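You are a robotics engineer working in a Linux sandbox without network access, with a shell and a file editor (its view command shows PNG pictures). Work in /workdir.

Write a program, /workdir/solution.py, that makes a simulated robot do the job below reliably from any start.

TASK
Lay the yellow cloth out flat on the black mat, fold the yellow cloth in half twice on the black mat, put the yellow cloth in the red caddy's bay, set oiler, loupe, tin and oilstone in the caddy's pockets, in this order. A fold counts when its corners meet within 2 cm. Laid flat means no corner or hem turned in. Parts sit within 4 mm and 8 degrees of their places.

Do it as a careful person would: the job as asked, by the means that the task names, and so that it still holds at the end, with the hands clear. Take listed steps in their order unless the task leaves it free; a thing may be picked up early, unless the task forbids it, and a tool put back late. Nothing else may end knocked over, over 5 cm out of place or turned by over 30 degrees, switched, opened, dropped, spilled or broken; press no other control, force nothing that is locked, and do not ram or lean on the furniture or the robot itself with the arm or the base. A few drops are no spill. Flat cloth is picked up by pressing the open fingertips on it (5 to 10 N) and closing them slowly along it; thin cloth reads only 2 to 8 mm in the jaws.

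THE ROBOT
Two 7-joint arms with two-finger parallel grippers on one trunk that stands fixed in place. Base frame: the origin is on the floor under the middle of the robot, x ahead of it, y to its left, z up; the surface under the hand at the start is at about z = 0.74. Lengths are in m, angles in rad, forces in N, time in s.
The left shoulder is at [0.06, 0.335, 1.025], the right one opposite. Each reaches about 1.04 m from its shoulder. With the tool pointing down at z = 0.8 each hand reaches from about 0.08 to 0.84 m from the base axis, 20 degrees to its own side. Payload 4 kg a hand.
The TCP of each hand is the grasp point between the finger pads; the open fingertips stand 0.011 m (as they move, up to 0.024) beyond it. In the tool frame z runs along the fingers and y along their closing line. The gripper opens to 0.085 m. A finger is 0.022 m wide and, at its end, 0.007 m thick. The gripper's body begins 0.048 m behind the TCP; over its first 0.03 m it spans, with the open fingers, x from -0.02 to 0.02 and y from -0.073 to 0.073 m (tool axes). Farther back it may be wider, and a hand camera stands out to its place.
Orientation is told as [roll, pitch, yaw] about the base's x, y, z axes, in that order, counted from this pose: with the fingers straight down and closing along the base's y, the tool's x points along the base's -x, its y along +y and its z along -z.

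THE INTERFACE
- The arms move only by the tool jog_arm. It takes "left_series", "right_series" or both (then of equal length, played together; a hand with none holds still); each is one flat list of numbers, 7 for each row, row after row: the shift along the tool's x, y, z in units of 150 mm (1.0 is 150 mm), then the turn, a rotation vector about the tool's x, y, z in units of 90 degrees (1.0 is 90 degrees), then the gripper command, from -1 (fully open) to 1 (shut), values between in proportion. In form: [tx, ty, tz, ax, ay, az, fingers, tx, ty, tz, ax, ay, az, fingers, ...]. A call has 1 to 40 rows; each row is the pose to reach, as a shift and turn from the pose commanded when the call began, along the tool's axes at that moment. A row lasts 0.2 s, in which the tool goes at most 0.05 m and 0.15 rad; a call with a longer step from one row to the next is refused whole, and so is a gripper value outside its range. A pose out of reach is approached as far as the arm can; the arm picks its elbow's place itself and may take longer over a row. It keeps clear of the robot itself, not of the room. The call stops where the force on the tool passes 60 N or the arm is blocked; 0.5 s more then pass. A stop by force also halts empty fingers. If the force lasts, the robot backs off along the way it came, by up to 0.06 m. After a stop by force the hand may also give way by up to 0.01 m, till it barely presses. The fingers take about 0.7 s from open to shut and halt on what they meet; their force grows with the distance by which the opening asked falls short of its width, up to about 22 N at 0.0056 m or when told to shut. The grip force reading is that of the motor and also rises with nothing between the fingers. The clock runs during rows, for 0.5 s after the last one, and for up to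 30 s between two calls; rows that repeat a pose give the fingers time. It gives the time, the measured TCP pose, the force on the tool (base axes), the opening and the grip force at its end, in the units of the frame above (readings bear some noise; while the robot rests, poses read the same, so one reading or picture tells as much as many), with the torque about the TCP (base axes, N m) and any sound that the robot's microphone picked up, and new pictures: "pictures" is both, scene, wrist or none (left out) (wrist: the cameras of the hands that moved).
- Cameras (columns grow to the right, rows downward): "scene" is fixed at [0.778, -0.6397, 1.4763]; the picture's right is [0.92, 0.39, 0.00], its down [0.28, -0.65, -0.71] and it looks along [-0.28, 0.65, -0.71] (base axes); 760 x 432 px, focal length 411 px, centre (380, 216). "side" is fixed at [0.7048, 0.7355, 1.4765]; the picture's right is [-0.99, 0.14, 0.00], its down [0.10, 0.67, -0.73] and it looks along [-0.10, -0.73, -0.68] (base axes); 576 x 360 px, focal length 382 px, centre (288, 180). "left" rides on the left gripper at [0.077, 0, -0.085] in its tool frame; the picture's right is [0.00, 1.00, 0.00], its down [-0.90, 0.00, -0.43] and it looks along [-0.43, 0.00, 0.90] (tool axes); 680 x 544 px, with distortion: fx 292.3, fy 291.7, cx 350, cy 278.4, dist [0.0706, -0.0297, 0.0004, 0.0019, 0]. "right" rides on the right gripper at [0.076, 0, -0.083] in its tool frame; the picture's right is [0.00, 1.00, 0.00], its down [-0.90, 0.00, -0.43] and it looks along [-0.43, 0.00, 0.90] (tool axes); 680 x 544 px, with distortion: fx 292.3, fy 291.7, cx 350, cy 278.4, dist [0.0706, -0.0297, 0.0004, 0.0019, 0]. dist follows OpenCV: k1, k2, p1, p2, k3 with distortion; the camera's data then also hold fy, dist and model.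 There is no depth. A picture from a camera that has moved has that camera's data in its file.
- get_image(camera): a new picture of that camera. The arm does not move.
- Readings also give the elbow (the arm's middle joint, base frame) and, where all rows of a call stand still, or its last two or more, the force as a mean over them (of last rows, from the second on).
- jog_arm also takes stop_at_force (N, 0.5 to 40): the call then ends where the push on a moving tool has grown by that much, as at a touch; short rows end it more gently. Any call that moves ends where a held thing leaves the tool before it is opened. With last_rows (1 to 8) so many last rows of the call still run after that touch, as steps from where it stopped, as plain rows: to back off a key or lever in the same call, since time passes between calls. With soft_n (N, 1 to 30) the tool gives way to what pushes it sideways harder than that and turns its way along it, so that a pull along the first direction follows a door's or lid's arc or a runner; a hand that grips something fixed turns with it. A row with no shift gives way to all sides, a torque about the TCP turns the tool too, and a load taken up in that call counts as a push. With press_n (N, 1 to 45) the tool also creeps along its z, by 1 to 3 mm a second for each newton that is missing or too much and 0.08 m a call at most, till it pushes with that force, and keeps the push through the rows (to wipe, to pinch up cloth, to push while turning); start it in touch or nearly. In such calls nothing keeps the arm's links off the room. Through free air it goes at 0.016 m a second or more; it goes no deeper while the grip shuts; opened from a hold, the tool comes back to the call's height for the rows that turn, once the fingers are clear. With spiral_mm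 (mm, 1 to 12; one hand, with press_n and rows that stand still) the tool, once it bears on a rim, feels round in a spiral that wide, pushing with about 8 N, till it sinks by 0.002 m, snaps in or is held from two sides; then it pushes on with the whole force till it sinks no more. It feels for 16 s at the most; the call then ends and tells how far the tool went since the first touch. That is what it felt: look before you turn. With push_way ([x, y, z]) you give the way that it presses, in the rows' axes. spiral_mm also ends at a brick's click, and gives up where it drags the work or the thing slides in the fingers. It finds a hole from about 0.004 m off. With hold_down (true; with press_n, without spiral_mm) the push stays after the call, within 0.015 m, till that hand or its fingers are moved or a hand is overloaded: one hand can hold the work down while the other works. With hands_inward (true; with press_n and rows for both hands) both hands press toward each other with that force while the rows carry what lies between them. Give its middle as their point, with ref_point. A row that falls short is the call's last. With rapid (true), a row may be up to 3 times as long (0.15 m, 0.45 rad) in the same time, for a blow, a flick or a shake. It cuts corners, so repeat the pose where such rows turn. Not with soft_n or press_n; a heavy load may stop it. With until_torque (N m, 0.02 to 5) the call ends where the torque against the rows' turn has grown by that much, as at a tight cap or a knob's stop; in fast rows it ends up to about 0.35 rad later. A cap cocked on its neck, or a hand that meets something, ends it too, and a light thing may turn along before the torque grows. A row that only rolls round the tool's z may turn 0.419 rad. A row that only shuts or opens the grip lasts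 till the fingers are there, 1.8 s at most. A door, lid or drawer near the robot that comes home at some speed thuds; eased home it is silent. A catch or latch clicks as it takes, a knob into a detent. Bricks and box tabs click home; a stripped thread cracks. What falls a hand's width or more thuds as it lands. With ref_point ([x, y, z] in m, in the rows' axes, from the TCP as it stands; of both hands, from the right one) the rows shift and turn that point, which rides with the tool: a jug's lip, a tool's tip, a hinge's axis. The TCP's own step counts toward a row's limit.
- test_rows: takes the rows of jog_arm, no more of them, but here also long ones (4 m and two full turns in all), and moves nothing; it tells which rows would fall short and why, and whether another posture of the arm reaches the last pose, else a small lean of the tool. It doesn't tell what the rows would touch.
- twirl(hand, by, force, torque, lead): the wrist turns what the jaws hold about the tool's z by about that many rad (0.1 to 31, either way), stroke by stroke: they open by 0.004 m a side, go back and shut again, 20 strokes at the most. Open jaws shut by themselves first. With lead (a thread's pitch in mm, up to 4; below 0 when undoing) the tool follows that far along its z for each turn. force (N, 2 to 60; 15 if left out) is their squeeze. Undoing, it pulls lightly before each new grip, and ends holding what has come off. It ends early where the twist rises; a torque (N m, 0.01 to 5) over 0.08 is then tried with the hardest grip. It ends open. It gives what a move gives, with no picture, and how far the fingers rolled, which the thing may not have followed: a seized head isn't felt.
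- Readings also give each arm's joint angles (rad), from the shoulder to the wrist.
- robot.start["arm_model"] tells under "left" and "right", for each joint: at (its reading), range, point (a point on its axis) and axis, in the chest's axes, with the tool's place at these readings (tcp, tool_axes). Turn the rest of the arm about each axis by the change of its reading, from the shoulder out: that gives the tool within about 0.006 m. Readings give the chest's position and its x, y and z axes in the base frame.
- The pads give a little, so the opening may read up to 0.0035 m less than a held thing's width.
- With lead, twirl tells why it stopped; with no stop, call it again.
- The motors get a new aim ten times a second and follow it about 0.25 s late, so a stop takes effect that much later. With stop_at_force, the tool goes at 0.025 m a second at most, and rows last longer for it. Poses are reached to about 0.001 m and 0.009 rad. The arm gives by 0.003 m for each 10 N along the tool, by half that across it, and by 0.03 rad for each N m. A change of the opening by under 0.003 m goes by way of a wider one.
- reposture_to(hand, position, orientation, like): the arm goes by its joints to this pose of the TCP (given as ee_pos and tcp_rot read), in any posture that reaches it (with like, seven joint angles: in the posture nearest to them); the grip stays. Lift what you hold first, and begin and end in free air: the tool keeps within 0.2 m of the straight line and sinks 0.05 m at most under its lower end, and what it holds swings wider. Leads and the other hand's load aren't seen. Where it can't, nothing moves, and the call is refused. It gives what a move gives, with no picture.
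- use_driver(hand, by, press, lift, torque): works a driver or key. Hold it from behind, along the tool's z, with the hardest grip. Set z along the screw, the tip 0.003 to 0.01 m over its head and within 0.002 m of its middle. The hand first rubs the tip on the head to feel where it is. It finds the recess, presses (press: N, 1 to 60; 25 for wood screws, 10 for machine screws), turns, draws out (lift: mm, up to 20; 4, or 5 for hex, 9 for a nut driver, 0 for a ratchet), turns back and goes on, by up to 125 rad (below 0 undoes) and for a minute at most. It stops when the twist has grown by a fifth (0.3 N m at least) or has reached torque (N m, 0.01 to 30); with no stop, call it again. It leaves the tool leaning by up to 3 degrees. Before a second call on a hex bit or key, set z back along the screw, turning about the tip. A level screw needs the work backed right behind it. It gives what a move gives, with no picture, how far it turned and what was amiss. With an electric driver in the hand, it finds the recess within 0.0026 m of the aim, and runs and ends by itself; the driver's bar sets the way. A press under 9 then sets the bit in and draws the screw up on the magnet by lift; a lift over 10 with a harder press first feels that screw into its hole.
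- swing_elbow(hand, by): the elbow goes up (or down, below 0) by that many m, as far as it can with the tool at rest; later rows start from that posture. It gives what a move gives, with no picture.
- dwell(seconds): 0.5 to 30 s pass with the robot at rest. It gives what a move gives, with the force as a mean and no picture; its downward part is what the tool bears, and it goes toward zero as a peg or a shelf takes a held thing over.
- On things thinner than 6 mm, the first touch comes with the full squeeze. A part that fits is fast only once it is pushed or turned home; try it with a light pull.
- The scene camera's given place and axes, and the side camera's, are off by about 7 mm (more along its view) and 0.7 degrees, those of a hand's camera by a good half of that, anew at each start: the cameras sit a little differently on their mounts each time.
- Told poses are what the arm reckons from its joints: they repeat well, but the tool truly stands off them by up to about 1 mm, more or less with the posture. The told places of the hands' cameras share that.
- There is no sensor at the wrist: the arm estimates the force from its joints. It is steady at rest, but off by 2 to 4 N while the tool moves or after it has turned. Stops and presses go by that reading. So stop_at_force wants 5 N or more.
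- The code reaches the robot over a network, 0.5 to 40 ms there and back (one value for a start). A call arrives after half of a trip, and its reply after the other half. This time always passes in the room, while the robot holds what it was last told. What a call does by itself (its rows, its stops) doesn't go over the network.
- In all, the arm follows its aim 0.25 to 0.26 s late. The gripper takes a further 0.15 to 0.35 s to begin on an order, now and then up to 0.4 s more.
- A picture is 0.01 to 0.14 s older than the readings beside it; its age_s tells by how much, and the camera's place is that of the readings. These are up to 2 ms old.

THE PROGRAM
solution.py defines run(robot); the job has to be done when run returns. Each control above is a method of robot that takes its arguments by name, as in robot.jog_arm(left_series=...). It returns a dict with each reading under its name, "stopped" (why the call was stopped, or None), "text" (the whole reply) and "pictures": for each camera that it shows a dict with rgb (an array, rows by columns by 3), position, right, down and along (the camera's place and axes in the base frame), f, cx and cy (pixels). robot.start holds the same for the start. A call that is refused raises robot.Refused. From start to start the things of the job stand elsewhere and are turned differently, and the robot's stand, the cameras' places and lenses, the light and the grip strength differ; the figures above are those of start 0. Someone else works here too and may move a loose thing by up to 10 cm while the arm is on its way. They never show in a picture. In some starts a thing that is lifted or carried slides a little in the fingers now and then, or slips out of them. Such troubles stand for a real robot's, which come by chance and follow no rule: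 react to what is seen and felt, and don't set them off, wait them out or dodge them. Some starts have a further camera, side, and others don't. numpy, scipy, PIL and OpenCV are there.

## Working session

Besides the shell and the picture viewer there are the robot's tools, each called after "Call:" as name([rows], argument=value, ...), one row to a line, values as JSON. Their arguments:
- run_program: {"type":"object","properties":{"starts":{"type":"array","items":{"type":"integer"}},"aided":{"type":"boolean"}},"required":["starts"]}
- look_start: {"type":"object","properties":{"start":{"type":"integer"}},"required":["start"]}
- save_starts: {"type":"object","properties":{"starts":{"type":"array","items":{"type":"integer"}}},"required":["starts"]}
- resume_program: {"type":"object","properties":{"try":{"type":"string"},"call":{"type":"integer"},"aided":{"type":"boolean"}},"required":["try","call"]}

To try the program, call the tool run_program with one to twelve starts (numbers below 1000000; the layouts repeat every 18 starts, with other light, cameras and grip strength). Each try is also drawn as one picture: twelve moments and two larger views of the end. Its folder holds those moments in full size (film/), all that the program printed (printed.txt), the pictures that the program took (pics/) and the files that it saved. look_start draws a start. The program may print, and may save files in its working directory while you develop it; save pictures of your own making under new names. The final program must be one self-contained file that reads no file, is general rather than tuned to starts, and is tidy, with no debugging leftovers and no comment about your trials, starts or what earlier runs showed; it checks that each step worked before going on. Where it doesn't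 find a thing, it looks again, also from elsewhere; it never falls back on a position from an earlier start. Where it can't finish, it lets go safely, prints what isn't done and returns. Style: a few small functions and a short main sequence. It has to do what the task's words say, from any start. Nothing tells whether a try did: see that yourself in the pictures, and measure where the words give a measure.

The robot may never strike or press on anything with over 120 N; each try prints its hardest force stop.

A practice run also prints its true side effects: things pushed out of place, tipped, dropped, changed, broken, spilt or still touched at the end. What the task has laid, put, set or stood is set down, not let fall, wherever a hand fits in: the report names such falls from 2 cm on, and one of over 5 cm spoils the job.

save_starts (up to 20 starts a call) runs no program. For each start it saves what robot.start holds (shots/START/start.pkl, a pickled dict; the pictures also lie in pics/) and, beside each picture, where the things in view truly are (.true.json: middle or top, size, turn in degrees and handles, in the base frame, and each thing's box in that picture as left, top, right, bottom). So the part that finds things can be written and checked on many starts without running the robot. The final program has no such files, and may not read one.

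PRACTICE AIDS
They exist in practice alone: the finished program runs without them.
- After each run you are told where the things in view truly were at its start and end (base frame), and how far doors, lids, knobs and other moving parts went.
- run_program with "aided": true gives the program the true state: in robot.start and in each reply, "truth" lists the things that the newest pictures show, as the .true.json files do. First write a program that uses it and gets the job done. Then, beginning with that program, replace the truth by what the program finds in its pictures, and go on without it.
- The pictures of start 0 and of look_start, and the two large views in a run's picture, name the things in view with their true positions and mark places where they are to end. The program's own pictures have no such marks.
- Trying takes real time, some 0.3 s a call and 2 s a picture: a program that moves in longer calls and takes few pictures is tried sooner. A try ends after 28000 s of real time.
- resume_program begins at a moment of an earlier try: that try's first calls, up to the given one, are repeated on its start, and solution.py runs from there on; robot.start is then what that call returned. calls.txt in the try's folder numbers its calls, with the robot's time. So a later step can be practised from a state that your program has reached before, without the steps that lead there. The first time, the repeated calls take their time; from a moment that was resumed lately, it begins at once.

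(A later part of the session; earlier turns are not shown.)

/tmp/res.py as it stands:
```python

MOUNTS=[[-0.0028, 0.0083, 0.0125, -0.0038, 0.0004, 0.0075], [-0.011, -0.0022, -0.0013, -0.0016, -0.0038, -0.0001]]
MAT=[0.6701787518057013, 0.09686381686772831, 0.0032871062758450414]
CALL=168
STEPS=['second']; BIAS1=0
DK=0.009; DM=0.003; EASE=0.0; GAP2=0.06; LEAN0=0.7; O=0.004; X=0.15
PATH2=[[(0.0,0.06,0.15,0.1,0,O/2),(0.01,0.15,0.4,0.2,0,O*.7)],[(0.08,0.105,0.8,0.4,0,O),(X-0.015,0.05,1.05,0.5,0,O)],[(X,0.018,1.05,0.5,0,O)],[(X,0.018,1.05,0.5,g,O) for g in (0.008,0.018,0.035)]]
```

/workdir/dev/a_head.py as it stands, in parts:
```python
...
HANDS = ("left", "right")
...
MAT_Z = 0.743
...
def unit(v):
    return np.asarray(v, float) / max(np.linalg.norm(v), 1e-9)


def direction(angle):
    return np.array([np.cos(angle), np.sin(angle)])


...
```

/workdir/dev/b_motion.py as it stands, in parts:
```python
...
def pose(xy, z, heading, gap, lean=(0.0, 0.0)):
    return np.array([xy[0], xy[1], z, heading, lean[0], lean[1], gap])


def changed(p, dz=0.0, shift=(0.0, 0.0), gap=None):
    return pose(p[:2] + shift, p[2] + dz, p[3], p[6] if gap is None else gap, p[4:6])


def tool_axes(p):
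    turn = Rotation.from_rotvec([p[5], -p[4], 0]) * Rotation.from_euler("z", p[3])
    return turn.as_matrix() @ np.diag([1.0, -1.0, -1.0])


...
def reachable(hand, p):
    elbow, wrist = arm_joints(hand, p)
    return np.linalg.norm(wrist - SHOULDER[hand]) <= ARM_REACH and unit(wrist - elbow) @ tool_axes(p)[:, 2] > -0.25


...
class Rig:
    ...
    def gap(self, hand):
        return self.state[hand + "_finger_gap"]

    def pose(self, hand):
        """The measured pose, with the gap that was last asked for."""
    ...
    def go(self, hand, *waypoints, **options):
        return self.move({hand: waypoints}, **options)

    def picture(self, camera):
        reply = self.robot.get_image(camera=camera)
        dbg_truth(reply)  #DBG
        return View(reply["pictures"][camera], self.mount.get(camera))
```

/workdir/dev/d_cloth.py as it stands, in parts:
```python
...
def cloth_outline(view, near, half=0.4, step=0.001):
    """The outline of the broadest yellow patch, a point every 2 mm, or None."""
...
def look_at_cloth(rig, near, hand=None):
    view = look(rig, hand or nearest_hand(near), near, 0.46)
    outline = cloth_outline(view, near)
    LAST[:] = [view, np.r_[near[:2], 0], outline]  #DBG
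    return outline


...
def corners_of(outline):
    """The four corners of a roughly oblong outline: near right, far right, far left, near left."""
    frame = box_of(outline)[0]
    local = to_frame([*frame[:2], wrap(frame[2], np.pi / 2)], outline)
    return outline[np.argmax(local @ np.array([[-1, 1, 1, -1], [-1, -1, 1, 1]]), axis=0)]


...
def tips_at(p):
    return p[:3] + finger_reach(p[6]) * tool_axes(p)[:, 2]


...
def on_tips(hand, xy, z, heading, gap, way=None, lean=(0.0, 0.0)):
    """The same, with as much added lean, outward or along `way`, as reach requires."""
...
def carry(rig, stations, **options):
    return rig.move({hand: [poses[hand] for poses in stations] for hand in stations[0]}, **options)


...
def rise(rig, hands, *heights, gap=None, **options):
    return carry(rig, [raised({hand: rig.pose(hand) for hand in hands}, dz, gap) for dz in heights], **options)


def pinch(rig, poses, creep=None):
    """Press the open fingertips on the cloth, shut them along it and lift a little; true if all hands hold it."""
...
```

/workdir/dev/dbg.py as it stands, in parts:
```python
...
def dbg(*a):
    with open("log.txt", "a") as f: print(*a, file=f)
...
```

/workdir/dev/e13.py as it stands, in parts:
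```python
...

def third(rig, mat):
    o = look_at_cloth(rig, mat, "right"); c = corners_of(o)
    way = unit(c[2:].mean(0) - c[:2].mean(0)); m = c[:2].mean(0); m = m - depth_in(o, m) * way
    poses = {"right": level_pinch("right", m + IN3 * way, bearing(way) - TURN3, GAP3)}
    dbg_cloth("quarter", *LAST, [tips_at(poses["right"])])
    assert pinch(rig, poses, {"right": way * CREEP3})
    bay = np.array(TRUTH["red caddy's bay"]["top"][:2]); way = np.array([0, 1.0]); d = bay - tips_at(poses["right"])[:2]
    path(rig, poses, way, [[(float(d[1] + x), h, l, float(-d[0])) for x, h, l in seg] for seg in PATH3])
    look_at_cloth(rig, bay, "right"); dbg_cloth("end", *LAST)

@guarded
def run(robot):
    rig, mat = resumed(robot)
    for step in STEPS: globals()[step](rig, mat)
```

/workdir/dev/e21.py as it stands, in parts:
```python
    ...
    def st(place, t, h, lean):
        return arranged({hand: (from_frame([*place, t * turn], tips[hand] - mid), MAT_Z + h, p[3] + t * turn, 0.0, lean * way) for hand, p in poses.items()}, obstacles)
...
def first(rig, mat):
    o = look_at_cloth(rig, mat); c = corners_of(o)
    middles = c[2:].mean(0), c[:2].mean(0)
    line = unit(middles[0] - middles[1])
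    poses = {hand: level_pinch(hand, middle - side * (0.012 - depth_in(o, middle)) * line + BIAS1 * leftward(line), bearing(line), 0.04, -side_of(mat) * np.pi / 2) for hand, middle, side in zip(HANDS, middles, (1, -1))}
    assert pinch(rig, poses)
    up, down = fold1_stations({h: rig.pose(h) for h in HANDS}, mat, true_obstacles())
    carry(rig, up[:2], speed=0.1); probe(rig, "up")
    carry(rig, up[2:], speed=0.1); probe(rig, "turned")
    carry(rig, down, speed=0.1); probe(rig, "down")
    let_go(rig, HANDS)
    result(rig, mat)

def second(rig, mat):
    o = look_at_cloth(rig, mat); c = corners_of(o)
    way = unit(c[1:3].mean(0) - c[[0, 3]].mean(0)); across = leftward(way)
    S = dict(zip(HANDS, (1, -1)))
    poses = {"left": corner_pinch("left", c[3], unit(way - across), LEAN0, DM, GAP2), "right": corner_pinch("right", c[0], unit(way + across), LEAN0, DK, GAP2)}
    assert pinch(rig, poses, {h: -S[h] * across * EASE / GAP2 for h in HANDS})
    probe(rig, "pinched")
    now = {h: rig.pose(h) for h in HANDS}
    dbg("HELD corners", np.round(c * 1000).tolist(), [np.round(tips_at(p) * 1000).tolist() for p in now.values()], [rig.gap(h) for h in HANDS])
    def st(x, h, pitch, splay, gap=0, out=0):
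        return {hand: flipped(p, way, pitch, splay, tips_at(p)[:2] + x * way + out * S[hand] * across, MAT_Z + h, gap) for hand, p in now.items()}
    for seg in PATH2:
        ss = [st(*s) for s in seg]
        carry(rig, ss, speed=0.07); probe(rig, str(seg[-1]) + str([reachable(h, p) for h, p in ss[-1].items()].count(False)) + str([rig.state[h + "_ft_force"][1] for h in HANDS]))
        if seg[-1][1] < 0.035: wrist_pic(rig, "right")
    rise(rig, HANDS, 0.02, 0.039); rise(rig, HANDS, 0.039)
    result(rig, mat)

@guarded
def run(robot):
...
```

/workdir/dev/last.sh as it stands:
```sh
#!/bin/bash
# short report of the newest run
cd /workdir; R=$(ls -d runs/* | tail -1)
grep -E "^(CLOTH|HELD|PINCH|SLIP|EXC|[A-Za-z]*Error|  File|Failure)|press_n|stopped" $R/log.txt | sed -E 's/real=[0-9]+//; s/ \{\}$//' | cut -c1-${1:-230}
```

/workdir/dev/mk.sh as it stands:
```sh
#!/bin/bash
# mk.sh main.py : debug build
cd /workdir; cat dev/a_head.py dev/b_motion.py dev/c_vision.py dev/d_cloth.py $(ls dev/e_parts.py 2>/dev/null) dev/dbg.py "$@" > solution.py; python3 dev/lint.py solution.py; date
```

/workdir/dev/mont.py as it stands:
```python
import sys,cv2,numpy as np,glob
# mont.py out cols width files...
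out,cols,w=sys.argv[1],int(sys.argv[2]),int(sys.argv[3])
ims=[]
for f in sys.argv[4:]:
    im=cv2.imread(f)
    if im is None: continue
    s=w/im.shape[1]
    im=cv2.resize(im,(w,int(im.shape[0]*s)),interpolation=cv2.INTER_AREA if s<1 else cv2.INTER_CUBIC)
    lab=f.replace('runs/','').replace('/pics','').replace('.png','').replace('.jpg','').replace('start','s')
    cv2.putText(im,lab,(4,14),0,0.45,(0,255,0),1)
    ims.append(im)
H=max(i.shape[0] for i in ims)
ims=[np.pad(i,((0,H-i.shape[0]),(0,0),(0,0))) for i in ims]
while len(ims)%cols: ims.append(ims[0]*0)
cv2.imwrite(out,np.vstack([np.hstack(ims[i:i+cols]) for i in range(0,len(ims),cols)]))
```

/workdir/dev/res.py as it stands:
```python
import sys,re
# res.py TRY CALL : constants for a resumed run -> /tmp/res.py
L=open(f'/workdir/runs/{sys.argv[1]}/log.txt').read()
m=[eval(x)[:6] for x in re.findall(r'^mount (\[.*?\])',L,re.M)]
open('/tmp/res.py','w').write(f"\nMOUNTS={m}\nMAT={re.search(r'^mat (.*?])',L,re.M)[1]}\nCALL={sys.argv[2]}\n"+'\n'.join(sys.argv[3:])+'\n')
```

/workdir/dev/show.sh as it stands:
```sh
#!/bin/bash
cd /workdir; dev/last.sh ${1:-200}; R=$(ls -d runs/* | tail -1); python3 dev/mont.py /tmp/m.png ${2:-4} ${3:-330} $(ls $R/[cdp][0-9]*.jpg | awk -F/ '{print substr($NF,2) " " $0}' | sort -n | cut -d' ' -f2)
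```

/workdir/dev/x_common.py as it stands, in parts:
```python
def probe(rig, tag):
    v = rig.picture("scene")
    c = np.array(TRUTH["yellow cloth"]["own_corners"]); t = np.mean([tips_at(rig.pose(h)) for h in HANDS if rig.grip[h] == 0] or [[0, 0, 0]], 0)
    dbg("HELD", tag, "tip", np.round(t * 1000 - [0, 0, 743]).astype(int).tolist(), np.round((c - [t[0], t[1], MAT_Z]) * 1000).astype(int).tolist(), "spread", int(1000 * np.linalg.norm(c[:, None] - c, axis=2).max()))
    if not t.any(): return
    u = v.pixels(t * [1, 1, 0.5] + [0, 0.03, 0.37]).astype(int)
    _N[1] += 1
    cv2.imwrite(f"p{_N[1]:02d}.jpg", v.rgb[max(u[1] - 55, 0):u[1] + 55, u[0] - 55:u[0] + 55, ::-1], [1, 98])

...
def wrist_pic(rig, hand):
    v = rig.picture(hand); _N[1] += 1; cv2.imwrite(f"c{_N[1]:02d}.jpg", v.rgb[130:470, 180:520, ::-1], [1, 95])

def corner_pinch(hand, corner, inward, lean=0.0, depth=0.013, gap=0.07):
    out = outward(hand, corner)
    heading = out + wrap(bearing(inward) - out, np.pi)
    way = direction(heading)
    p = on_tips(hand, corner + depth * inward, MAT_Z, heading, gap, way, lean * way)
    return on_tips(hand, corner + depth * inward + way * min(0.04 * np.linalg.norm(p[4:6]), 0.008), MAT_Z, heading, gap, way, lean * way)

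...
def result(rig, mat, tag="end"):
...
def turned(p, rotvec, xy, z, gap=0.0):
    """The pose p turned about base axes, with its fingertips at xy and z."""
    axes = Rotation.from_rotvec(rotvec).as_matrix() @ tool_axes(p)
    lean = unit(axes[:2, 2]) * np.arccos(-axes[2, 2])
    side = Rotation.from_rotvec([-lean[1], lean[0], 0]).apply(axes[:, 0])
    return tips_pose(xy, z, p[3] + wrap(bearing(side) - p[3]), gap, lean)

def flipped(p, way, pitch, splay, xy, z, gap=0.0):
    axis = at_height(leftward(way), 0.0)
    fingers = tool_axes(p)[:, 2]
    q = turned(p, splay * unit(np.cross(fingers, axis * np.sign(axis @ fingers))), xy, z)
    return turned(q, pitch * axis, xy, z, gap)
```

Call:
resume_program(try="040_start1", call=168, aided=true)

```text
start 1: the program ran to its end; ended at 442 s after 27 calls; force stops 0; side effects: none; picture: runs/042_start1/film.png
truly, at the start (base frame, m): yellow cloth middle [0.387, -0.197, 0.756], its own corners [[0.313, -0.264, 0.741], [0.369, -0.156, 0.741], [0.421, -0.118, 0.762], [0.328, -0.276, 0.744]], 25% lying open; black mat top [0.67, 0.095, 0.743], turned -90.0 degrees; red caddy's bay top [0.732, -0.26, 0.744], turned -90.0 degrees; black loupe middle [0.413, -0.075, 0.76], turned -11.0 degrees; small oiler middle [0.525, -0.432, 0.799], turned 89.0 degrees; marking blue tin middle [0.468, -0.208, 0.756], turned -169.0 degrees; orange oilstone middle [0.483, -0.337, 0.752], turned 46.0 degrees; red caddy middle [0.7, -0.26, 0.755], turned -90.0 degrees; blue plug middle [0.682, -0.483, 0.751], turned -90.0 degrees; blue lead middle [0.562, -0.525, 0.746]; blue plug middle [0.682, -0.567, 0.751], turned -90.0 degrees; yellow plug middle [0.682, -0.633, 0.751], turned -90.0 degrees; yellow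 lead middle [0.562, -0.675, 0.746]
truly, at the end (base frame, m): yellow cloth middle [0.637, 0.055, 0.75], its own corners [[0.713, -0.017, 0.744], [0.712, -0.007, 0.751], [0.695, 0.021, 0.769], [0.71, 0.017, 0.768]], 27% lying open; black mat top [0.67, 0.095, 0.743], turned -90.0 degrees; red caddy's bay top [0.732, -0.26, 0.744], turned -90.0 degrees; black loupe middle [0.413, -0.075, 0.76], turned -11.0 degrees; small oiler middle [0.525, -0.432, 0.799], turned 89.0 degrees; marking blue tin middle [0.468, -0.208, 0.756], turned -169.0 degrees; orange oilstone middle [0.483, -0.337, 0.752], turned 46.0 degrees; red caddy middle [0.7, -0.26, 0.755], turned -90.0 degrees; blue lead middle [0.562, -0.525, 0.746]; blue plug middle [0.682, -0.483, 0.751], turned -90.0 degrees; blue plug middle [0.682, -0.567, 0.751], turned -90.0 degrees
```

```bash
cd /workdir; dev/show.sh 200 4 330
```

```text
  #174 t=417.4  {'press_n': 9, 'push_way': [-0.6449829605250407, 0.0015296828469150488, 0.7641954204931757]} | l [0.495, 0.126, 0.766, -0.807, 0.488, -0.509] gap=0.0526 F=[1.4, 1.7, -1.0] | r [0.498, 
  #175 t=419.7  {'press_n': 9, 'push_way': [-0.6480340174823364, 0.0007616112649082297, 0.7616110110377765]} | l [0.494, 0.126, 0.767, -0.811, 0.486, -0.514] gap=0.0413 F=[1.2, 1.0, -0.8] | r [0.498, 
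  #176 t=424.4  {'press_n': 9, 'push_way': [-0.6495565065436247, -5.551121541075867e-17, 0.7603133201561326]} | l [0.493, 0.126, 0.768, -0.813, 0.493, -0.519] gap=0.0027 F=[0.0, 1.1, -1.6] | r [0.496,
  #177 t=426.7  {'press_n': 9, 'push_way': [-0.6548627438275444, -2.6194527217932476e-06, 0.7557478327721479]} | l [0.493, 0.126, 0.768, -0.82, 0.496, -0.521] gap=0.0016 F=[-1.8, 1.2, 8.4] | r [0.496,
HELD pinched tip [507, 66, 23] [[270, -79, 1], [271, -68, 8], [-10, -60, 17], [-13, -63, 21]] spread 284
HELD corners [[494.0, 3.0], [789.0, -1.0], [792.0, 123.0], [497.0, 126.0]] [[505.0, 114.0, 766.0], [508.0, 18.0, 766.0]] [0.0016, 0.0023]
HELD (0.01, 0.15, 0.4, 0.2, 0, 0.0028)0[0.2, -0.3] tip [517, 67, 159] [[195, -84, 1], [195, -74, 8], [-11, -63, 156], [-12, -67, 160]] spread 261
HELD (0.135, 0.05, 1.05, 0.5, 0, 0.004)0[1.6, -0.6] tip [641, 64, 56] [[71, -81, 1], [71, -71, 8], [-11, -62, 59], [-11, -66, 61]] spread 102
HELD (0.15, 0.018, 1.05, 0.5, 0, 0.004)0[-1.3, -0.3] tip [656, 64, 25] [[57, -81, 1], [56, -71, 8], [-10, -63, 27], [-10, -67, 30]] spread 74
HELD (0.15, 0.018, 1.05, 0.5, 0.035, 0.004)0[-0.1, -2.8] tip [0, 0, -743] [[713, -17, 1], [712, -7, 8], [695, 21, 26], [710, 17, 25]] spread 48
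HELD end open 0.27 top 0.784 tip [0, 0, -743] [[713, -17, 1], [712, -7, 8], [695, 21, 26], [710, 17, 25]] spread 48
```

View /tmp/m.png

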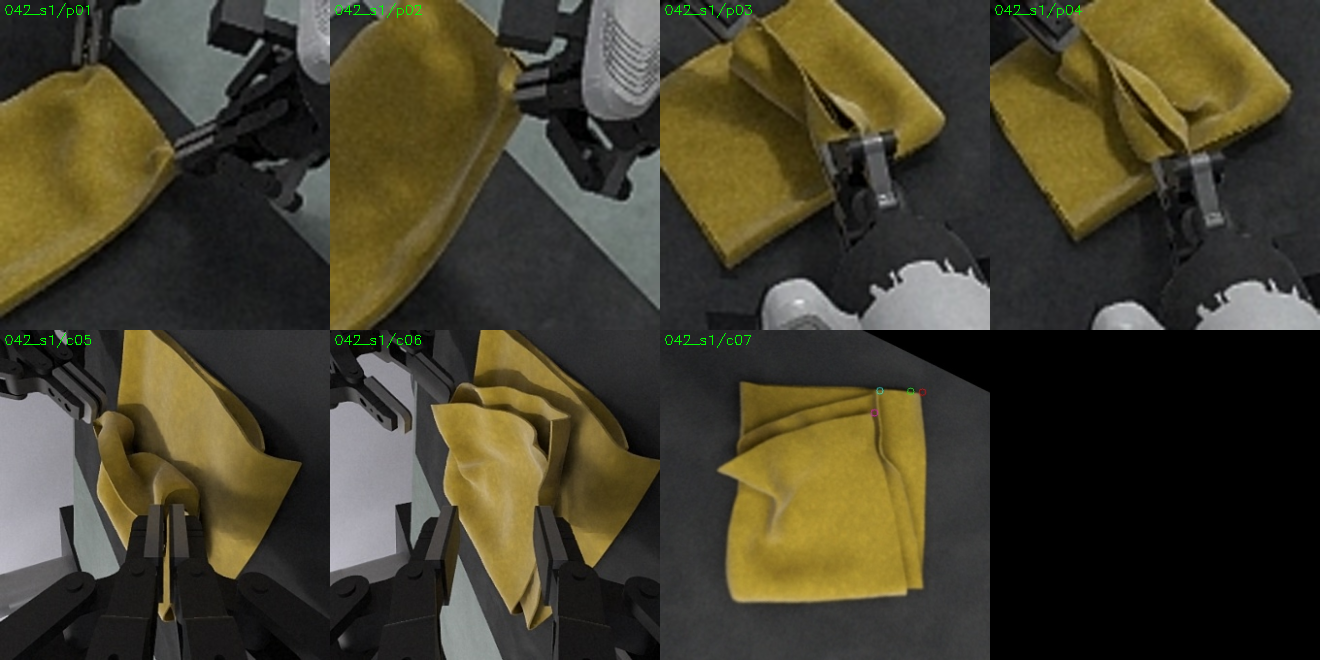

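```bash
cd /workdir; python3 - <<'EOF'
s=open('dev/e21.py').read()
a=s.index('    def st(x, h, pitch'); b=s.index('@guarded')
s=s[:a]+'''    def st(places, h, t, gap=0):
        out = {}
        for hand, p in now.items():
            q = flipped(p, way, PITCH * t, SPLAY * t, places[hand], MAT_Z + h, gap)
            axis = tool_axes(q)[:, 2]
            out[hand] = turned(q, axis * np.sign(axis[:2] @ across) * ROLL * t * t, places[hand], MAT_Z + h, gap)
        return out
    base = {h: tips_at(p)[:2] + 0.003 * S[h] * across for h, p in now.items()}
    carry(rig, [st(base, 0.06, 0.15), st(base, 0.15, 0.4)], speed=0.07); probe(rig, "top")
    far = {}
    for h in HANDS:
        oo = cloth_outline(rig.picture(h), mat)
        far[h] = oo[np.argmax(oo @ (way + 0.7 * S[h] * across))]
    dbg("HELD far", [np.round(f * 1000).tolist() for f in far.values()])
    mid = (far["left"] + far["right"]) / 2
    half = (base["left"] - base["right"]) / 2
    ends = {h: mid - SHORT * way + SIDE * across + S[h] * (half + (O - 0.003) * across) for h in HANDS}
    for seg in PATH2:
        ss = [st({h: base[h] + part * (ends[h] - base[h]) for h in HANDS}, *s) for part, *s in seg]
        carry(rig, ss, speed=0.07); probe(rig, str(seg[-1]) + str([reachable(h, p) for h, p in ss[-1].items()].count(False)) + str([rig.state[h + "_ft_force"][1] for h in HANDS]))
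        if seg[-1][0] == 1: wrist_pic(rig, "left"); wrist_pic(rig, "right")
    carry(rig, [{h: changed(rig.pose(h), 0.02, 0.03 * S[h] * across) for h in HANDS}], speed=0.05); rise(rig, HANDS, 0.039)
    result(rig, mat)

'''+s[b:]
open('dev/e21.py','w').write(s)
s=open('dev/x_common.py').read()
s=s.replace('''"spread", int(1000 * np.linalg.norm(c[:, None] - c, axis=2).max()))''','''"xy spread", int(1000 * np.linalg.norm((c[:, None] - c)[..., :2], axis=2).max()))''')
open('dev/x_common.py','w').write(s)
s=open('dev/last.sh').read()
s=s.replace("|press_n|stopped","|Force stop|blocked")
open('dev/last.sh','w').write(s)
EOF
cat > dev/x2.sh <<'EOF'
#!/bin/bash
# x2.sh CALL "overrides" [file]
cd /workdir; python3 dev/res.py 010_start1 $1 "$(cat /tmp/p2.txt)" "$2" "$(cat /tmp/p3.txt)"; dev/mk.sh /tmp/res.py dev/x_common.py dev/${3:-e21}.py | grep -v "^unused"; rm -f /tmp/m.png
EOF
chmod +x dev/x2.sh
cat > /tmp/p2.txt <<'EOF'
STEPS=['second']; BIAS1=0
DK=0.009; DM=0.003; EASE=0.0; GAP2=0.06; LEAN0=0.7; O=0.011; SHORT=0.045; SIDE=0.0; H=0.04; PITCH=1.05; SPLAY=0.5; ROLL=0.0
EOF
cat > /tmp/p3.txt <<'EOF'
PATH2=[[(0.5,0.11,0.75),(0.9,H+0.02,1),(1,H,1)],[(1,H,1,g) for g in (0.008,0.018,0.035)]]
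EOF
dev/x2.sh 168 "ROLL=0.6"
```

```text
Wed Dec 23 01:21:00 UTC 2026
```

Call:
resume_program(try="040_start1", call=168, aided=true)

```text
start 1: the program ran to its end; ended at 441 s after 26 calls; force stops 0; side effects: none; picture: runs/043_start1/film.png
truly, at the start (base frame, m): yellow cloth middle [0.387, -0.197, 0.756], its own corners [[0.313, -0.264, 0.741], [0.369, -0.156, 0.741], [0.421, -0.118, 0.762], [0.328, -0.276, 0.744]], 25% lying open; black mat top [0.67, 0.095, 0.743], turned -90.0 degrees; red caddy's bay top [0.732, -0.26, 0.744], turned -90.0 degrees; black loupe middle [0.413, -0.075, 0.76], turned -11.0 degrees; small oiler middle [0.525, -0.432, 0.799], turned 89.0 degrees; marking blue tin middle [0.468, -0.208, 0.756], turned -169.0 degrees; orange oilstone middle [0.483, -0.337, 0.752], turned 46.0 degrees; red caddy middle [0.7, -0.26, 0.755], turned -90.0 degrees; blue plug middle [0.682, -0.483, 0.751], turned -90.0 degrees; blue lead middle [0.562, -0.525, 0.746]; blue plug middle [0.682, -0.567, 0.751], turned -90.0 degrees; yellow plug middle [0.682, -0.633, 0.751], turned -90.0 degrees; yellow lead middle [0.562, -0.675, 0.746]
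truly, at the end (base frame, m): yellow cloth middle [0.636, 0.06, 0.749], its own corners [[0.7, -0.013, 0.744], [0.701, 0.0, 0.748], [0.686, -0.012, 0.765], [0.7, -0.01, 0.76]], 26% lying open; black mat top [0.67, 0.095, 0.743], turned -90.0 degrees; red caddy's bay top [0.732, -0.26, 0.744], turned -90.0 degrees; black loupe middle [0.413, -0.075, 0.76], turned -11.0 degrees; small oiler middle [0.525, -0.432, 0.799], turned 89.0 degrees; marking blue tin middle [0.468, -0.208, 0.756], turned -169.0 degrees; orange oilstone middle [0.483, -0.337, 0.752], turned 46.0 degrees; red caddy middle [0.7, -0.26, 0.755], turned -90.0 degrees; blue lead middle [0.562, -0.525, 0.746]; blue plug middle [0.682, -0.483, 0.751], turned -90.0 degrees; blue plug middle [0.682, -0.567, 0.751], turned -90.0 degrees
```

```bash
cd /workdir; dev/show.sh 200 4 330
```

```text
HELD pinched tip [506, 68, 24] [[275, -78, 1], [274, -68, 8], [-12, -61, 18], [-13, -63, 18]] xy spread 288
HELD corners [[493.0, 5.0], [790.0, -0.0], [793.0, 123.0], [498.0, 127.0]] [[506.0, 118.0, 768.0], [506.0, 18.0, 766.0]] [0.0035, 0.0027]
HELD top tip [506, 69, 158] [[195, -78, 1], [195, -69, 8], [-14, -65, 158], [-14, -67, 159]] xy spread 209
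HELD far [[720.0, 117.0], [704.0, 1.0]]
HELD (1, 0.04, 1)0[-4.3, 2.3] tip [666, 59, 49] [[35, -68, 1], [35, -59, 8], [-9, -67, 60], [-11, -69, 61]] xy spread 47
HELD (1, 0.04, 1, 0.035)0[-0.6, -0.9] tip [0, 0, -743] [[700, -13, 1], [701, 0, 5], [686, -12, 22], [700, -10, 17]] xy spread 19
HELD end open 0.26 top 0.773 tip [0, 0, -743] [[700, -13, 1], [701, 0, 5], [686, -12, 22], [700, -10, 17]] xy spread 19
```

View /tmp/m.png

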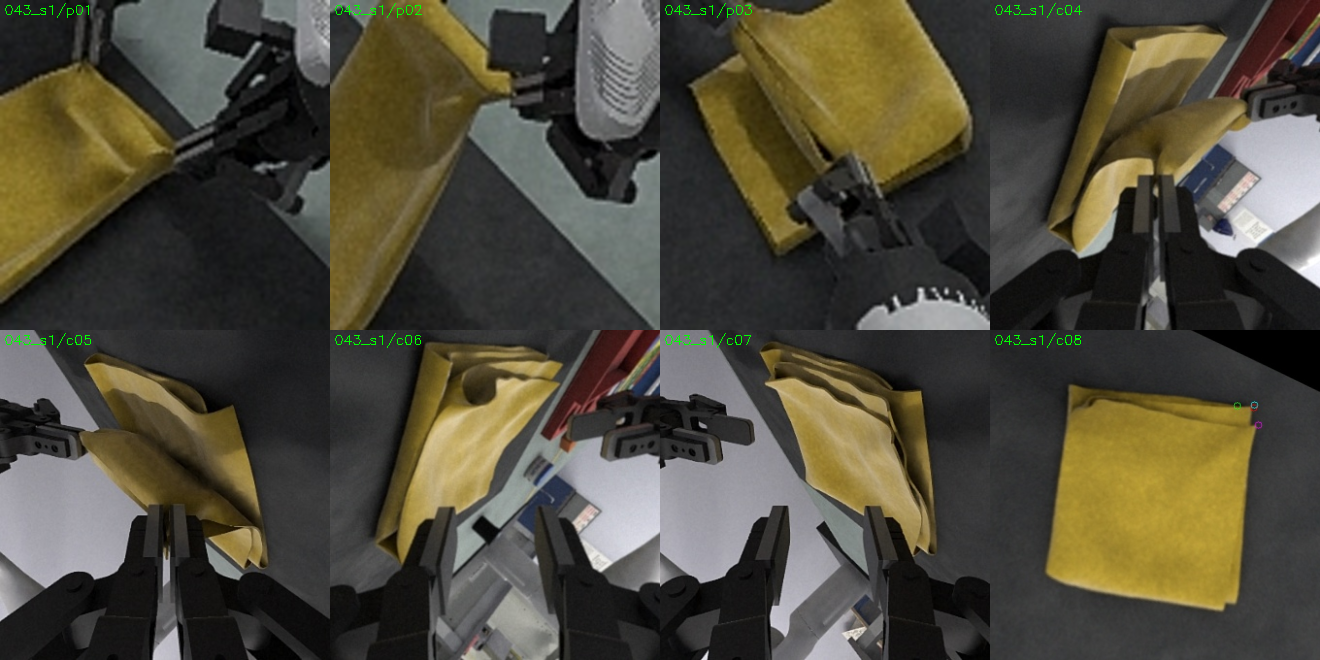

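```bash
cd /workdir; python3 - <<'EOF'
s=open('dev/e21.py').read()
s=s.replace('''+ S[h] * (half + (O - 0.003) * across) for h in HANDS}''','''+ S[h] * (half + (O - 0.003) * across + SKEW * way * ((far["left"] - far["right"]) @ way) / 2) for h in HANDS}''')
s=s.replace('''        if seg[-1][0] == 1: wrist_pic(rig, "left"); wrist_pic(rig, "right")\n''','')
s=s.replace('''; probe(rig, "up")''','').replace('''; probe(rig, "turned")''','').replace('''; probe(rig, "down")''','').replace('''    probe(rig, "pinched")\n''','').replace('; probe(rig, "top")','')
s=s.replace('@guarded','''def third(rig, mat):
    rig.picture("scene")
    o = look_at_cloth(rig, np.array(TRUTH["yellow cloth"]["centre"][:2]), "right"); c = corners_of(o)
    inward = unit(unit(c[0] - c[1]) + unit(c[2] - c[1]))
    p = corner_pinch("right", c[1], inward, 0.0, D3, GAP3)
    dbg("HELD corner", c[1], p.round(3))
    assert pinch(rig, {"right": p}); probe(rig, f"pinched {rig.gap('right')}"); wrist_pic(rig, "right")
    bay = np.array(TRUTH["red caddy's bay"]["top"][:2]); p = rig.pose("right")
    for seg in PATH3:
        rig.go("right", *[on_tips("right", bay + [x, y], MAT_Z + h, p[3], g, lean=l * direction(p[3])) for x, y, h, l, g in seg], speed=0.08); probe(rig, str(seg[-1]))
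    rise(rig, ["right"], 0.02, 0.039); rise(rig, ["right"], 0.1)
    result(rig, mat)

@guarded''')
open('dev/e21.py','w').write(s)
EOF
cat > /tmp/p2.txt <<'EOF'
STEPS=['first','second','third']; BIAS1=-0.002
DK=0.009; DM=0.003; EASE=0.0; GAP2=0.06; LEAN0=0.7; O=0.010; SHORT=0.04; SIDE=0.002; H=0.04; PITCH=1.05; SPLAY=0.5; ROLL=0.8; SKEW=0.6
D3=0.014; GAP3=0.07
PATH3=[[(-0.03,0.19,0.06,0,0),(-0.06,0.11,0.07,0,0)],[(-0.04,0.0,0.06,0,0)],[(0.03,-0.065,0.035,0,0),(0.06,-0.075,0.008,0,0)],[(0.06,-0.075,0.008,0,g) for g in (0.012,0.022,0.036)]]
EOF
dev/x2.sh 148 ""
```

```text
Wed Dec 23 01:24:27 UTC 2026
```

Call:
resume_program(try="010_start1", call=148, aided=true)

```text
start 1: the program ran to its end; ended at 480 s after 62 calls; force stops 0; side effects: none; picture: runs/044_start1/film.png
truly, at the start (base frame, m): yellow cloth middle [0.387, -0.197, 0.756], its own corners [[0.313, -0.264, 0.741], [0.369, -0.156, 0.741], [0.421, -0.118, 0.762], [0.328, -0.276, 0.744]], 25% lying open; black mat top [0.67, 0.095, 0.743], turned -90.0 degrees; red caddy's bay top [0.732, -0.26, 0.744], turned -90.0 degrees; black loupe middle [0.413, -0.075, 0.76], turned -11.0 degrees; small oiler middle [0.525, -0.432, 0.799], turned 89.0 degrees; marking blue tin middle [0.468, -0.208, 0.756], turned -169.0 degrees; orange oilstone middle [0.483, -0.337, 0.752], turned 46.0 degrees; red caddy middle [0.7, -0.26, 0.755], turned -90.0 degrees; blue plug middle [0.682, -0.483, 0.751], turned -90.0 degrees; blue lead middle [0.562, -0.525, 0.746]; blue plug middle [0.682, -0.567, 0.751], turned -90.0 degrees; yellow plug middle [0.682, -0.633, 0.751], turned -90.0 degrees; yellow lead middle [0.562, -0.675, 0.746]
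truly, at the end (base frame, m): yellow cloth middle [0.733, -0.197, 0.755], its own corners [[0.606, -0.134, 0.751], [0.62, -0.12, 0.745], [0.774, -0.343, 0.77], [0.785, -0.348, 0.756]], 40% lying open; black mat top [0.67, 0.095, 0.743], turned -90.0 degrees; red caddy's bay top [0.732, -0.26, 0.744], turned -90.0 degrees; black loupe middle [0.413, -0.075, 0.76], turned -11.0 degrees; small oiler middle [0.525, -0.432, 0.799], turned 89.0 degrees; marking blue tin middle [0.468, -0.208, 0.756], turned -169.0 degrees; orange oilstone middle [0.483, -0.337, 0.752], turned 46.0 degrees; red caddy middle [0.7, -0.26, 0.755], turned -90.0 degrees; blue plug middle [0.682, -0.483, 0.751], turned -90.0 degrees; blue lead middle [0.562, -0.525, 0.746]; blue plug middle [0.682, -0.567, 0.751], turned -90.0 degrees
```

```bash
cd /workdir; dev/show.sh 200 4 330
```

```text
HELD arranged [[0.25, 0.28], [-0.0, 0.4]] -0.0
HELD end open 0.51 top 0.761 tip [0, 0, -743] [[796, -3, 1], [791, 6, 9], [496, 0, 1], [501, -8, 1]] xy spread 300
HELD corners [[499.0, -3.0], [796.0, 2.0], [795.0, 126.0], [500.0, 123.0]] [[508.0, 114.0, 767.0], [511.0, 11.0, 765.0]] [0.002, 0.0023]
HELD far [[723.0, 105.0], [706.0, -12.0]]
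HELD (1, 0.04, 1)0[-11.0, 9.3] tip [673, 47, 52] [[30, -69, 1], [31, -58, 8], [-14, -61, 64], [-14, -63, 65]] xy spread 45
HELD (1, 0.04, 1, 0.035)0[-0.4, -1.9] tip [0, 0, -743] [[703, -28, 1], [704, -12, 4], [681, -53, 14], [691, -57, 15]] xy spread 47
HELD end open 0.29 top 0.766 tip [0, 0, -743] [[703, -28, 1], [704, -12, 4], [681, -53, 14], [691, -57, 15]] xy spread 47
HELD corner [ 0.69278031 -0.05549899] [ 0.685 -0.044  0.76  -1.02   0.    -0.     0.07 ]
HELD pinched 0.0023 tip [687, -43, 16] [[11, 13, 4], [17, 32, 8], [-3, 4, 42], [1, -2, 36]] xy spread 37
HELD (-0.06, 0.11, 0.07, 0, 0) tip [671, -150, 70] [[30, 111, 1], [33, 136, 1], [-3, 4, 95], [1, -2, 89]] xy spread 141
HELD (-0.04, 0.0, 0.06, 0, 0) tip [692, -260, 60] [[14, 194, 1], [6, 222, 2], [-2, 4, 86], [1, -2, 79]] xy spread 224
HELD (0.06, -0.075, 0.008, 0, 0) tip [791, -335, 8] [[-185, 201, 8], [-171, 215, 2], [-4, 4, 34], [0, -2, 28]] xy spread 276
HELD (0.06, -0.075, 0.008, 0, 0.036) tip [0, 0, -743] [[606, -134, 8], [620, -120, 2], [777, -340, 33], [786, -347, 14]] xy spread 281
HELD end open 0.4 top 0.778 tip [0, 0, -743] [[606, -134, 8], [620, -120, 2], [774, -343, 27], [785, -348, 13]] xy spread 281
```

View /tmp/m.png

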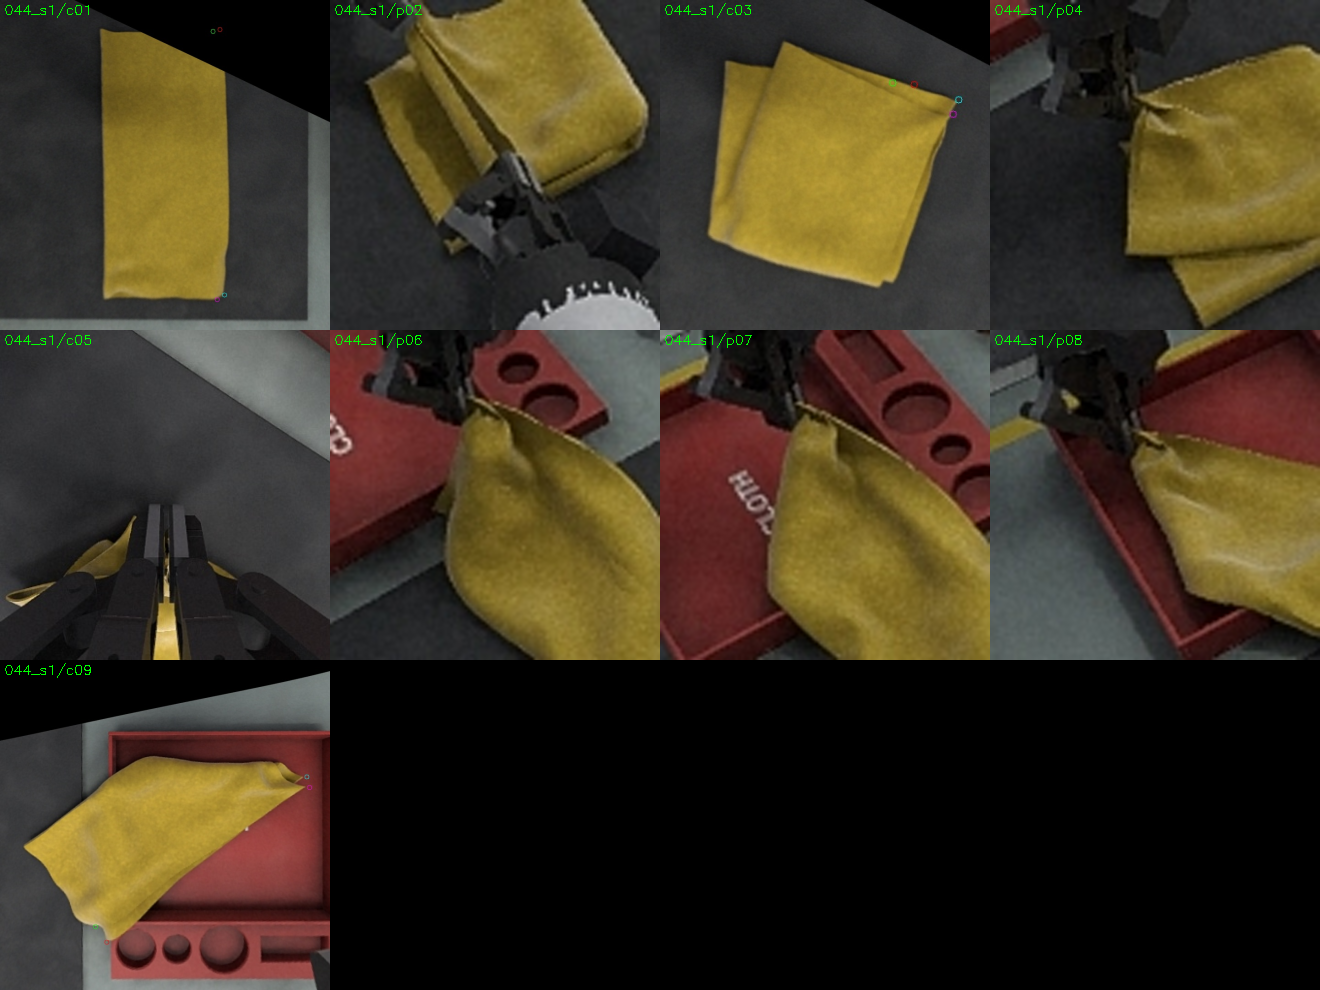

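```bash
cd /workdir; python3 - <<'EOF'
s=open('dev/e21.py').read()
a=s.index('    for seg in PATH2:'); b=s.index('    carry(rig, [{h: changed(rig.pose(h), 0.02')
s=s[:a]+'''    carry(rig, [st({h: base[h] + part * (ends[h] - base[h]) for h in HANDS}, *s) for part, *s in [(0.5,0.11,0.75),(0.9,H+0.02,1),(1,H,1)]], speed=0.07)
    pull = lambda: (np.subtract(rig.state["right_ft_force"], rig.state["left_ft_force"])[:2] @ across) / 2
    wide = lambda w: {h: ends[h] + S[h] * w * across for h in HANDS}
    T = [pull()]; w = 0
    while w < 0.012 and T[-1] - T[0] < 1.5:
        w += 0.002; carry(rig, [st(wide(w), H, 1)]); T.append(pull())
    w -= BACK; carry(rig, [st(wide(w), H, 1)]); T.append(pull())
    probe(rig, f"w {w:.3f} T {np.round(T, 1).tolist()}")
    carry(rig, [{"left": st(wide(w), H, 1, g)["left"]} for g in (0.008, 0.018, 0.035)]); probe(rig, "M free"); wrist_pic(rig, "right")
    ends["right"] = far["right"] - SHORTK * way + INK * across
    carry(rig, [{"right": st(ends, HK, 1, g)["right"]} for g in (0, 0, 0, 0.008, 0.018, 0.035)], speed=0.04); wrist_pic(rig, "right")
'''+s[b:]
open('dev/e21.py','w').write(s)
EOF
echo "O=0.003; BACK=0.004; SHORTK=0.04; INK=0.008; HK=0.04" >> /tmp/p2.txt; echo > /tmp/p3.txt; grep -n "jog_arm\|image" runs/044_start1/calls.txt | sed -n 158,168p
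dev/x2.sh 168 "STEPS=['second']"
```

```text
158:158 402.7 s jog_arm
159:159 404.0 s jog_arm
160:160 405.5 s jog_arm
161:161 405.6 s get_image
162:162 408.6 s jog_arm
163:163 408.7 s get_image
164:164 408.9 s get_image
165:165 410.9 s jog_arm
166:166 411.0 s get_image
167:167 413.7 s jog_arm
168:168 415.6 s jog_arm
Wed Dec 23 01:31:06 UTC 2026
```

Call:
resume_program(try="040_start1", call=168, aided=true)

```text
start 1: the program ran to its end; ended at 450 s after 27 calls; force stops 0; side effects: none; picture: runs/045_start1/film.png
truly, at the start (base frame, m): yellow cloth middle [0.387, -0.197, 0.756], its own corners [[0.313, -0.264, 0.741], [0.369, -0.156, 0.741], [0.421, -0.118, 0.762], [0.328, -0.276, 0.744]], 25% lying open; black mat top [0.67, 0.095, 0.743], turned -90.0 degrees; red caddy's bay top [0.732, -0.26, 0.744], turned -90.0 degrees; black loupe middle [0.413, -0.075, 0.76], turned -11.0 degrees; small oiler middle [0.525, -0.432, 0.799], turned 89.0 degrees; marking blue tin middle [0.468, -0.208, 0.756], turned -169.0 degrees; orange oilstone middle [0.483, -0.337, 0.752], turned 46.0 degrees; red caddy middle [0.7, -0.26, 0.755], turned -90.0 degrees; blue plug middle [0.682, -0.483, 0.751], turned -90.0 degrees; blue lead middle [0.562, -0.525, 0.746]; blue plug middle [0.682, -0.567, 0.751], turned -90.0 degrees; yellow plug middle [0.682, -0.633, 0.751], turned -90.0 degrees; yellow lead middle [0.562, -0.675, 0.746]
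truly, at the end (base frame, m): yellow cloth middle [0.637, 0.055, 0.749], its own corners [[0.7, -0.014, 0.744], [0.7, -0.001, 0.748], [0.685, -0.024, 0.759], [0.692, -0.029, 0.762]], 27% lying open; black mat top [0.67, 0.095, 0.743], turned -90.0 degrees; red caddy's bay top [0.732, -0.26, 0.744], turned -90.0 degrees; black loupe middle [0.413, -0.075, 0.76], turned -11.0 degrees; small oiler middle [0.525, -0.432, 0.799], turned 89.0 degrees; marking blue tin middle [0.468, -0.208, 0.756], turned -169.0 degrees; orange oilstone middle [0.483, -0.337, 0.752], turned 46.0 degrees; red caddy middle [0.7, -0.26, 0.755], turned -90.0 degrees; blue lead middle [0.562, -0.525, 0.746]; blue plug middle [0.682, -0.483, 0.751], turned -90.0 degrees; blue plug middle [0.682, -0.567, 0.751], turned -90.0 degrees
```

```bash
cd /workdir; dev/show.sh 200 5 260
```

```text
HELD corners [[494.0, 3.0], [789.0, -1.0], [792.0, 123.0], [497.0, 126.0]] [[506.0, 117.0, 768.0], [506.0, 21.0, 766.0]] [0.0023, 0.002]
HELD far [[719.0, 116.0], [701.0, -3.0]]
HELD w -0.002 T [4.9, 7.8, 6.1] tip [670, 59, 51] [[30, -69, 1], [30, -59, 8], [-16, -55, 64], [-16, -58, 65]] xy spread 48
HELD M free tip [666, 5, 50] [[34, -15, 1], [34, -5, 8], [-11, -4, 63], [-12, -7, 64]] xy spread 46
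HELD end open 0.27 top 0.777 tip [0, 0, -743] [[700, -14, 1], [700, -1, 5], [685, -24, 16], [692, -29, 19]] xy spread 29
```

View /tmp/m.png

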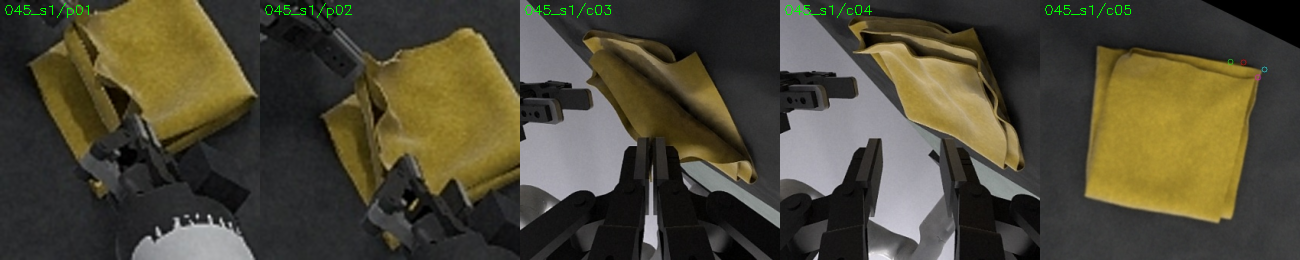

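```bash
cd /workdir; python3 - <<'EOF'
s=open('dev/e21.py').read()
a=s.index('    while w < 0.012'); b=s.index('    probe(rig, f"w {w')
s=s[:a]+'''    while w > -0.01 and (len(T) < 2 or T[-2] - T[-1] > 1.0):
        w -= 0.002; carry(rig, [st(wide(w), H, 1)]); T.append(pull())
'''+s[b:]
s=s.replace('; probe(rig, "M free"); wrist_pic(rig, "right")','')
open('dev/e21.py','w').write(s)
EOF
echo "O=0.0; SHORTK=0.031; INK=0.026; SHORT=0.035" >> /tmp/p2.txt
dev/x2.sh 168 "STEPS=['second','third']"
```

```text
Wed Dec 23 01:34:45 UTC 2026
```

Call:
resume_program(try="040_start1", call=168, aided=true)

```text
start 1: the program ran to its end; ended at 477 s after 50 calls; force stops 0; side effects: none; picture: runs/046_start1/film.png
truly, at the start (base frame, m): yellow cloth middle [0.387, -0.197, 0.756], its own corners [[0.313, -0.264, 0.741], [0.369, -0.156, 0.741], [0.421, -0.118, 0.762], [0.328, -0.276, 0.744]], 25% lying open; black mat top [0.67, 0.095, 0.743], turned -90.0 degrees; red caddy's bay top [0.732, -0.26, 0.744], turned -90.0 degrees; black loupe middle [0.413, -0.075, 0.76], turned -11.0 degrees; small oiler middle [0.525, -0.432, 0.799], turned 89.0 degrees; marking blue tin middle [0.468, -0.208, 0.756], turned -169.0 degrees; orange oilstone middle [0.483, -0.337, 0.752], turned 46.0 degrees; red caddy middle [0.7, -0.26, 0.755], turned -90.0 degrees; blue plug middle [0.682, -0.483, 0.751], turned -90.0 degrees; blue lead middle [0.562, -0.525, 0.746]; blue plug middle [0.682, -0.567, 0.751], turned -90.0 degrees; yellow plug middle [0.682, -0.633, 0.751], turned -90.0 degrees; yellow lead middle [0.562, -0.675, 0.746]
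truly, at the end (base frame, m): yellow cloth middle [0.727, -0.281, 0.753], its own corners [[0.794, -0.33, 0.751], [0.793, -0.328, 0.759], [0.793, -0.333, 0.789], [0.794, -0.341, 0.782]], 24% lying open; black mat top [0.67, 0.095, 0.743], turned -90.0 degrees; red caddy's bay top [0.732, -0.26, 0.744], turned -90.0 degrees; black loupe middle [0.413, -0.075, 0.76], turned -11.0 degrees; small oiler middle [0.525, -0.432, 0.799], turned 89.0 degrees; marking blue tin middle [0.468, -0.208, 0.756], turned -169.0 degrees; orange oilstone middle [0.483, -0.337, 0.752], turned 46.0 degrees; red caddy middle [0.7, -0.26, 0.755], turned -90.0 degrees; blue plug middle [0.682, -0.483, 0.751], turned -90.0 degrees; blue lead middle [0.562, -0.525, 0.746]; blue plug middle [0.682, -0.567, 0.751], turned -90.0 degrees; yellow plug middle [0.682, -0.633, 0.751], turned -90.0 degrees
```

```bash
cd /workdir; dev/show.sh 200 5 260; cp /tmp/m.png /tmp/m1.png
```

```text
HELD corners [[493.0, 5.0], [792.0, 0.0], [793.0, 123.0], [500.0, 126.0]] [[507.0, 116.0, 767.0], [505.0, 22.0, 766.0]] [0.0027, 0.002]
HELD far [[718.0, 119.0], [691.0, -0.0]]
HELD w -0.006 T [2.9, 1.5, -0.5, -1.0] tip [669, 62, 50] [[21, -69, 1], [23, -58, 8], [-18, -43, 60], [-14, -49, 62]] xy spread 46
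HELD end open 0.26 top 0.773 tip [0, 0, -743] [[690, -11, 1], [692, 2, 4], [683, -9, 20], [690, -15, 16]] xy spread 17
HELD corner [ 0.69056678 -0.01468532] [ 0.683 -0.003  0.76  -0.975  0.    -0.     0.07 ]
HELD pinched 0.0027 tip [682, -2, 15] [[2, -2, 16], [-1, 2, 23], [-2, 3, 55], [2, -2, 47]] xy spread 6
HELD (-0.06, 0.11, 0.07, 0, 0) tip [673, -150, 71] [[1, -2, 72], [-2, 3, 79], [-3, 3, 111], [1, -2, 103]] xy spread 6
HELD (-0.04, 0.0, 0.06, 0, 0) tip [692, -260, 61] [[2, -2, 62], [-1, 3, 69], [-2, 4, 101], [2, -2, 93]] xy spread 7
HELD (0.06, -0.075, 0.008, 0, 0) tip [792, -335, 8] [[1, -2, 9], [-2, 3, 16], [-5, 4, 48], [-1, -2, 40]] xy spread 8
HELD (0.06, -0.075, 0.008, 0, 0.036) tip [0, 0, -743] [[794, -330, 8], [793, -328, 16], [788, -335, 49], [788, -335, 46]] xy spread 8
HELD end open 0.24 top 0.789 tip [0, 0, -743] [[794, -330, 8], [793, -328, 16], [793, -333, 46], [794, -341, 39]] xy spread 13
```

Call:
resume_program(try="044_start1", call=164, aided=true)

```text
start 1: the program ran to its end; ended at 429 s after 11 calls; force stops 0; side effects: none; picture: runs/047_start1/film.png
truly, at the start (base frame, m): yellow cloth middle [0.387, -0.197, 0.756], its own corners [[0.313, -0.264, 0.741], [0.369, -0.156, 0.741], [0.421, -0.118, 0.762], [0.328, -0.276, 0.744]], 25% lying open; black mat top [0.67, 0.095, 0.743], turned -90.0 degrees; red caddy's bay top [0.732, -0.26, 0.744], turned -90.0 degrees; black loupe middle [0.413, -0.075, 0.76], turned -11.0 degrees; small oiler middle [0.525, -0.432, 0.799], turned 89.0 degrees; marking blue tin middle [0.468, -0.208, 0.756], turned -169.0 degrees; orange oilstone middle [0.483, -0.337, 0.752], turned 46.0 degrees; red caddy middle [0.7, -0.26, 0.755], turned -90.0 degrees; blue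 plug middle [0.682, -0.483, 0.751], turned -90.0 degrees; blue lead middle [0.562, -0.525, 0.746]; blue plug middle [0.682, -0.567, 0.751], turned -90.0 degrees; yellow plug middle [0.682, -0.633, 0.751], turned -90.0 degrees; yellow lead middle [0.562, -0.675, 0.746]
truly, at the end (base frame, m): yellow cloth middle [0.646, 0.058, 0.746], its own corners [[0.794, -0.005, 0.744], [0.79, 0.005, 0.751], [0.497, 0.001, 0.744], [0.5, -0.006, 0.744]], 50% lying open; black mat top [0.67, 0.095, 0.743], turned -90.0 degrees; red caddy's bay top [0.732, -0.26, 0.744], turned -90.0 degrees; black loupe middle [0.413, -0.075, 0.76], turned -11.0 degrees; small oiler middle [0.525, -0.432, 0.799], turned 89.0 degrees; marking blue tin middle [0.468, -0.208, 0.756], turned -169.0 degrees; orange oilstone middle [0.483, -0.337, 0.752], turned 46.0 degrees; red caddy middle [0.7, -0.26, 0.755], turned -90.0 degrees
```

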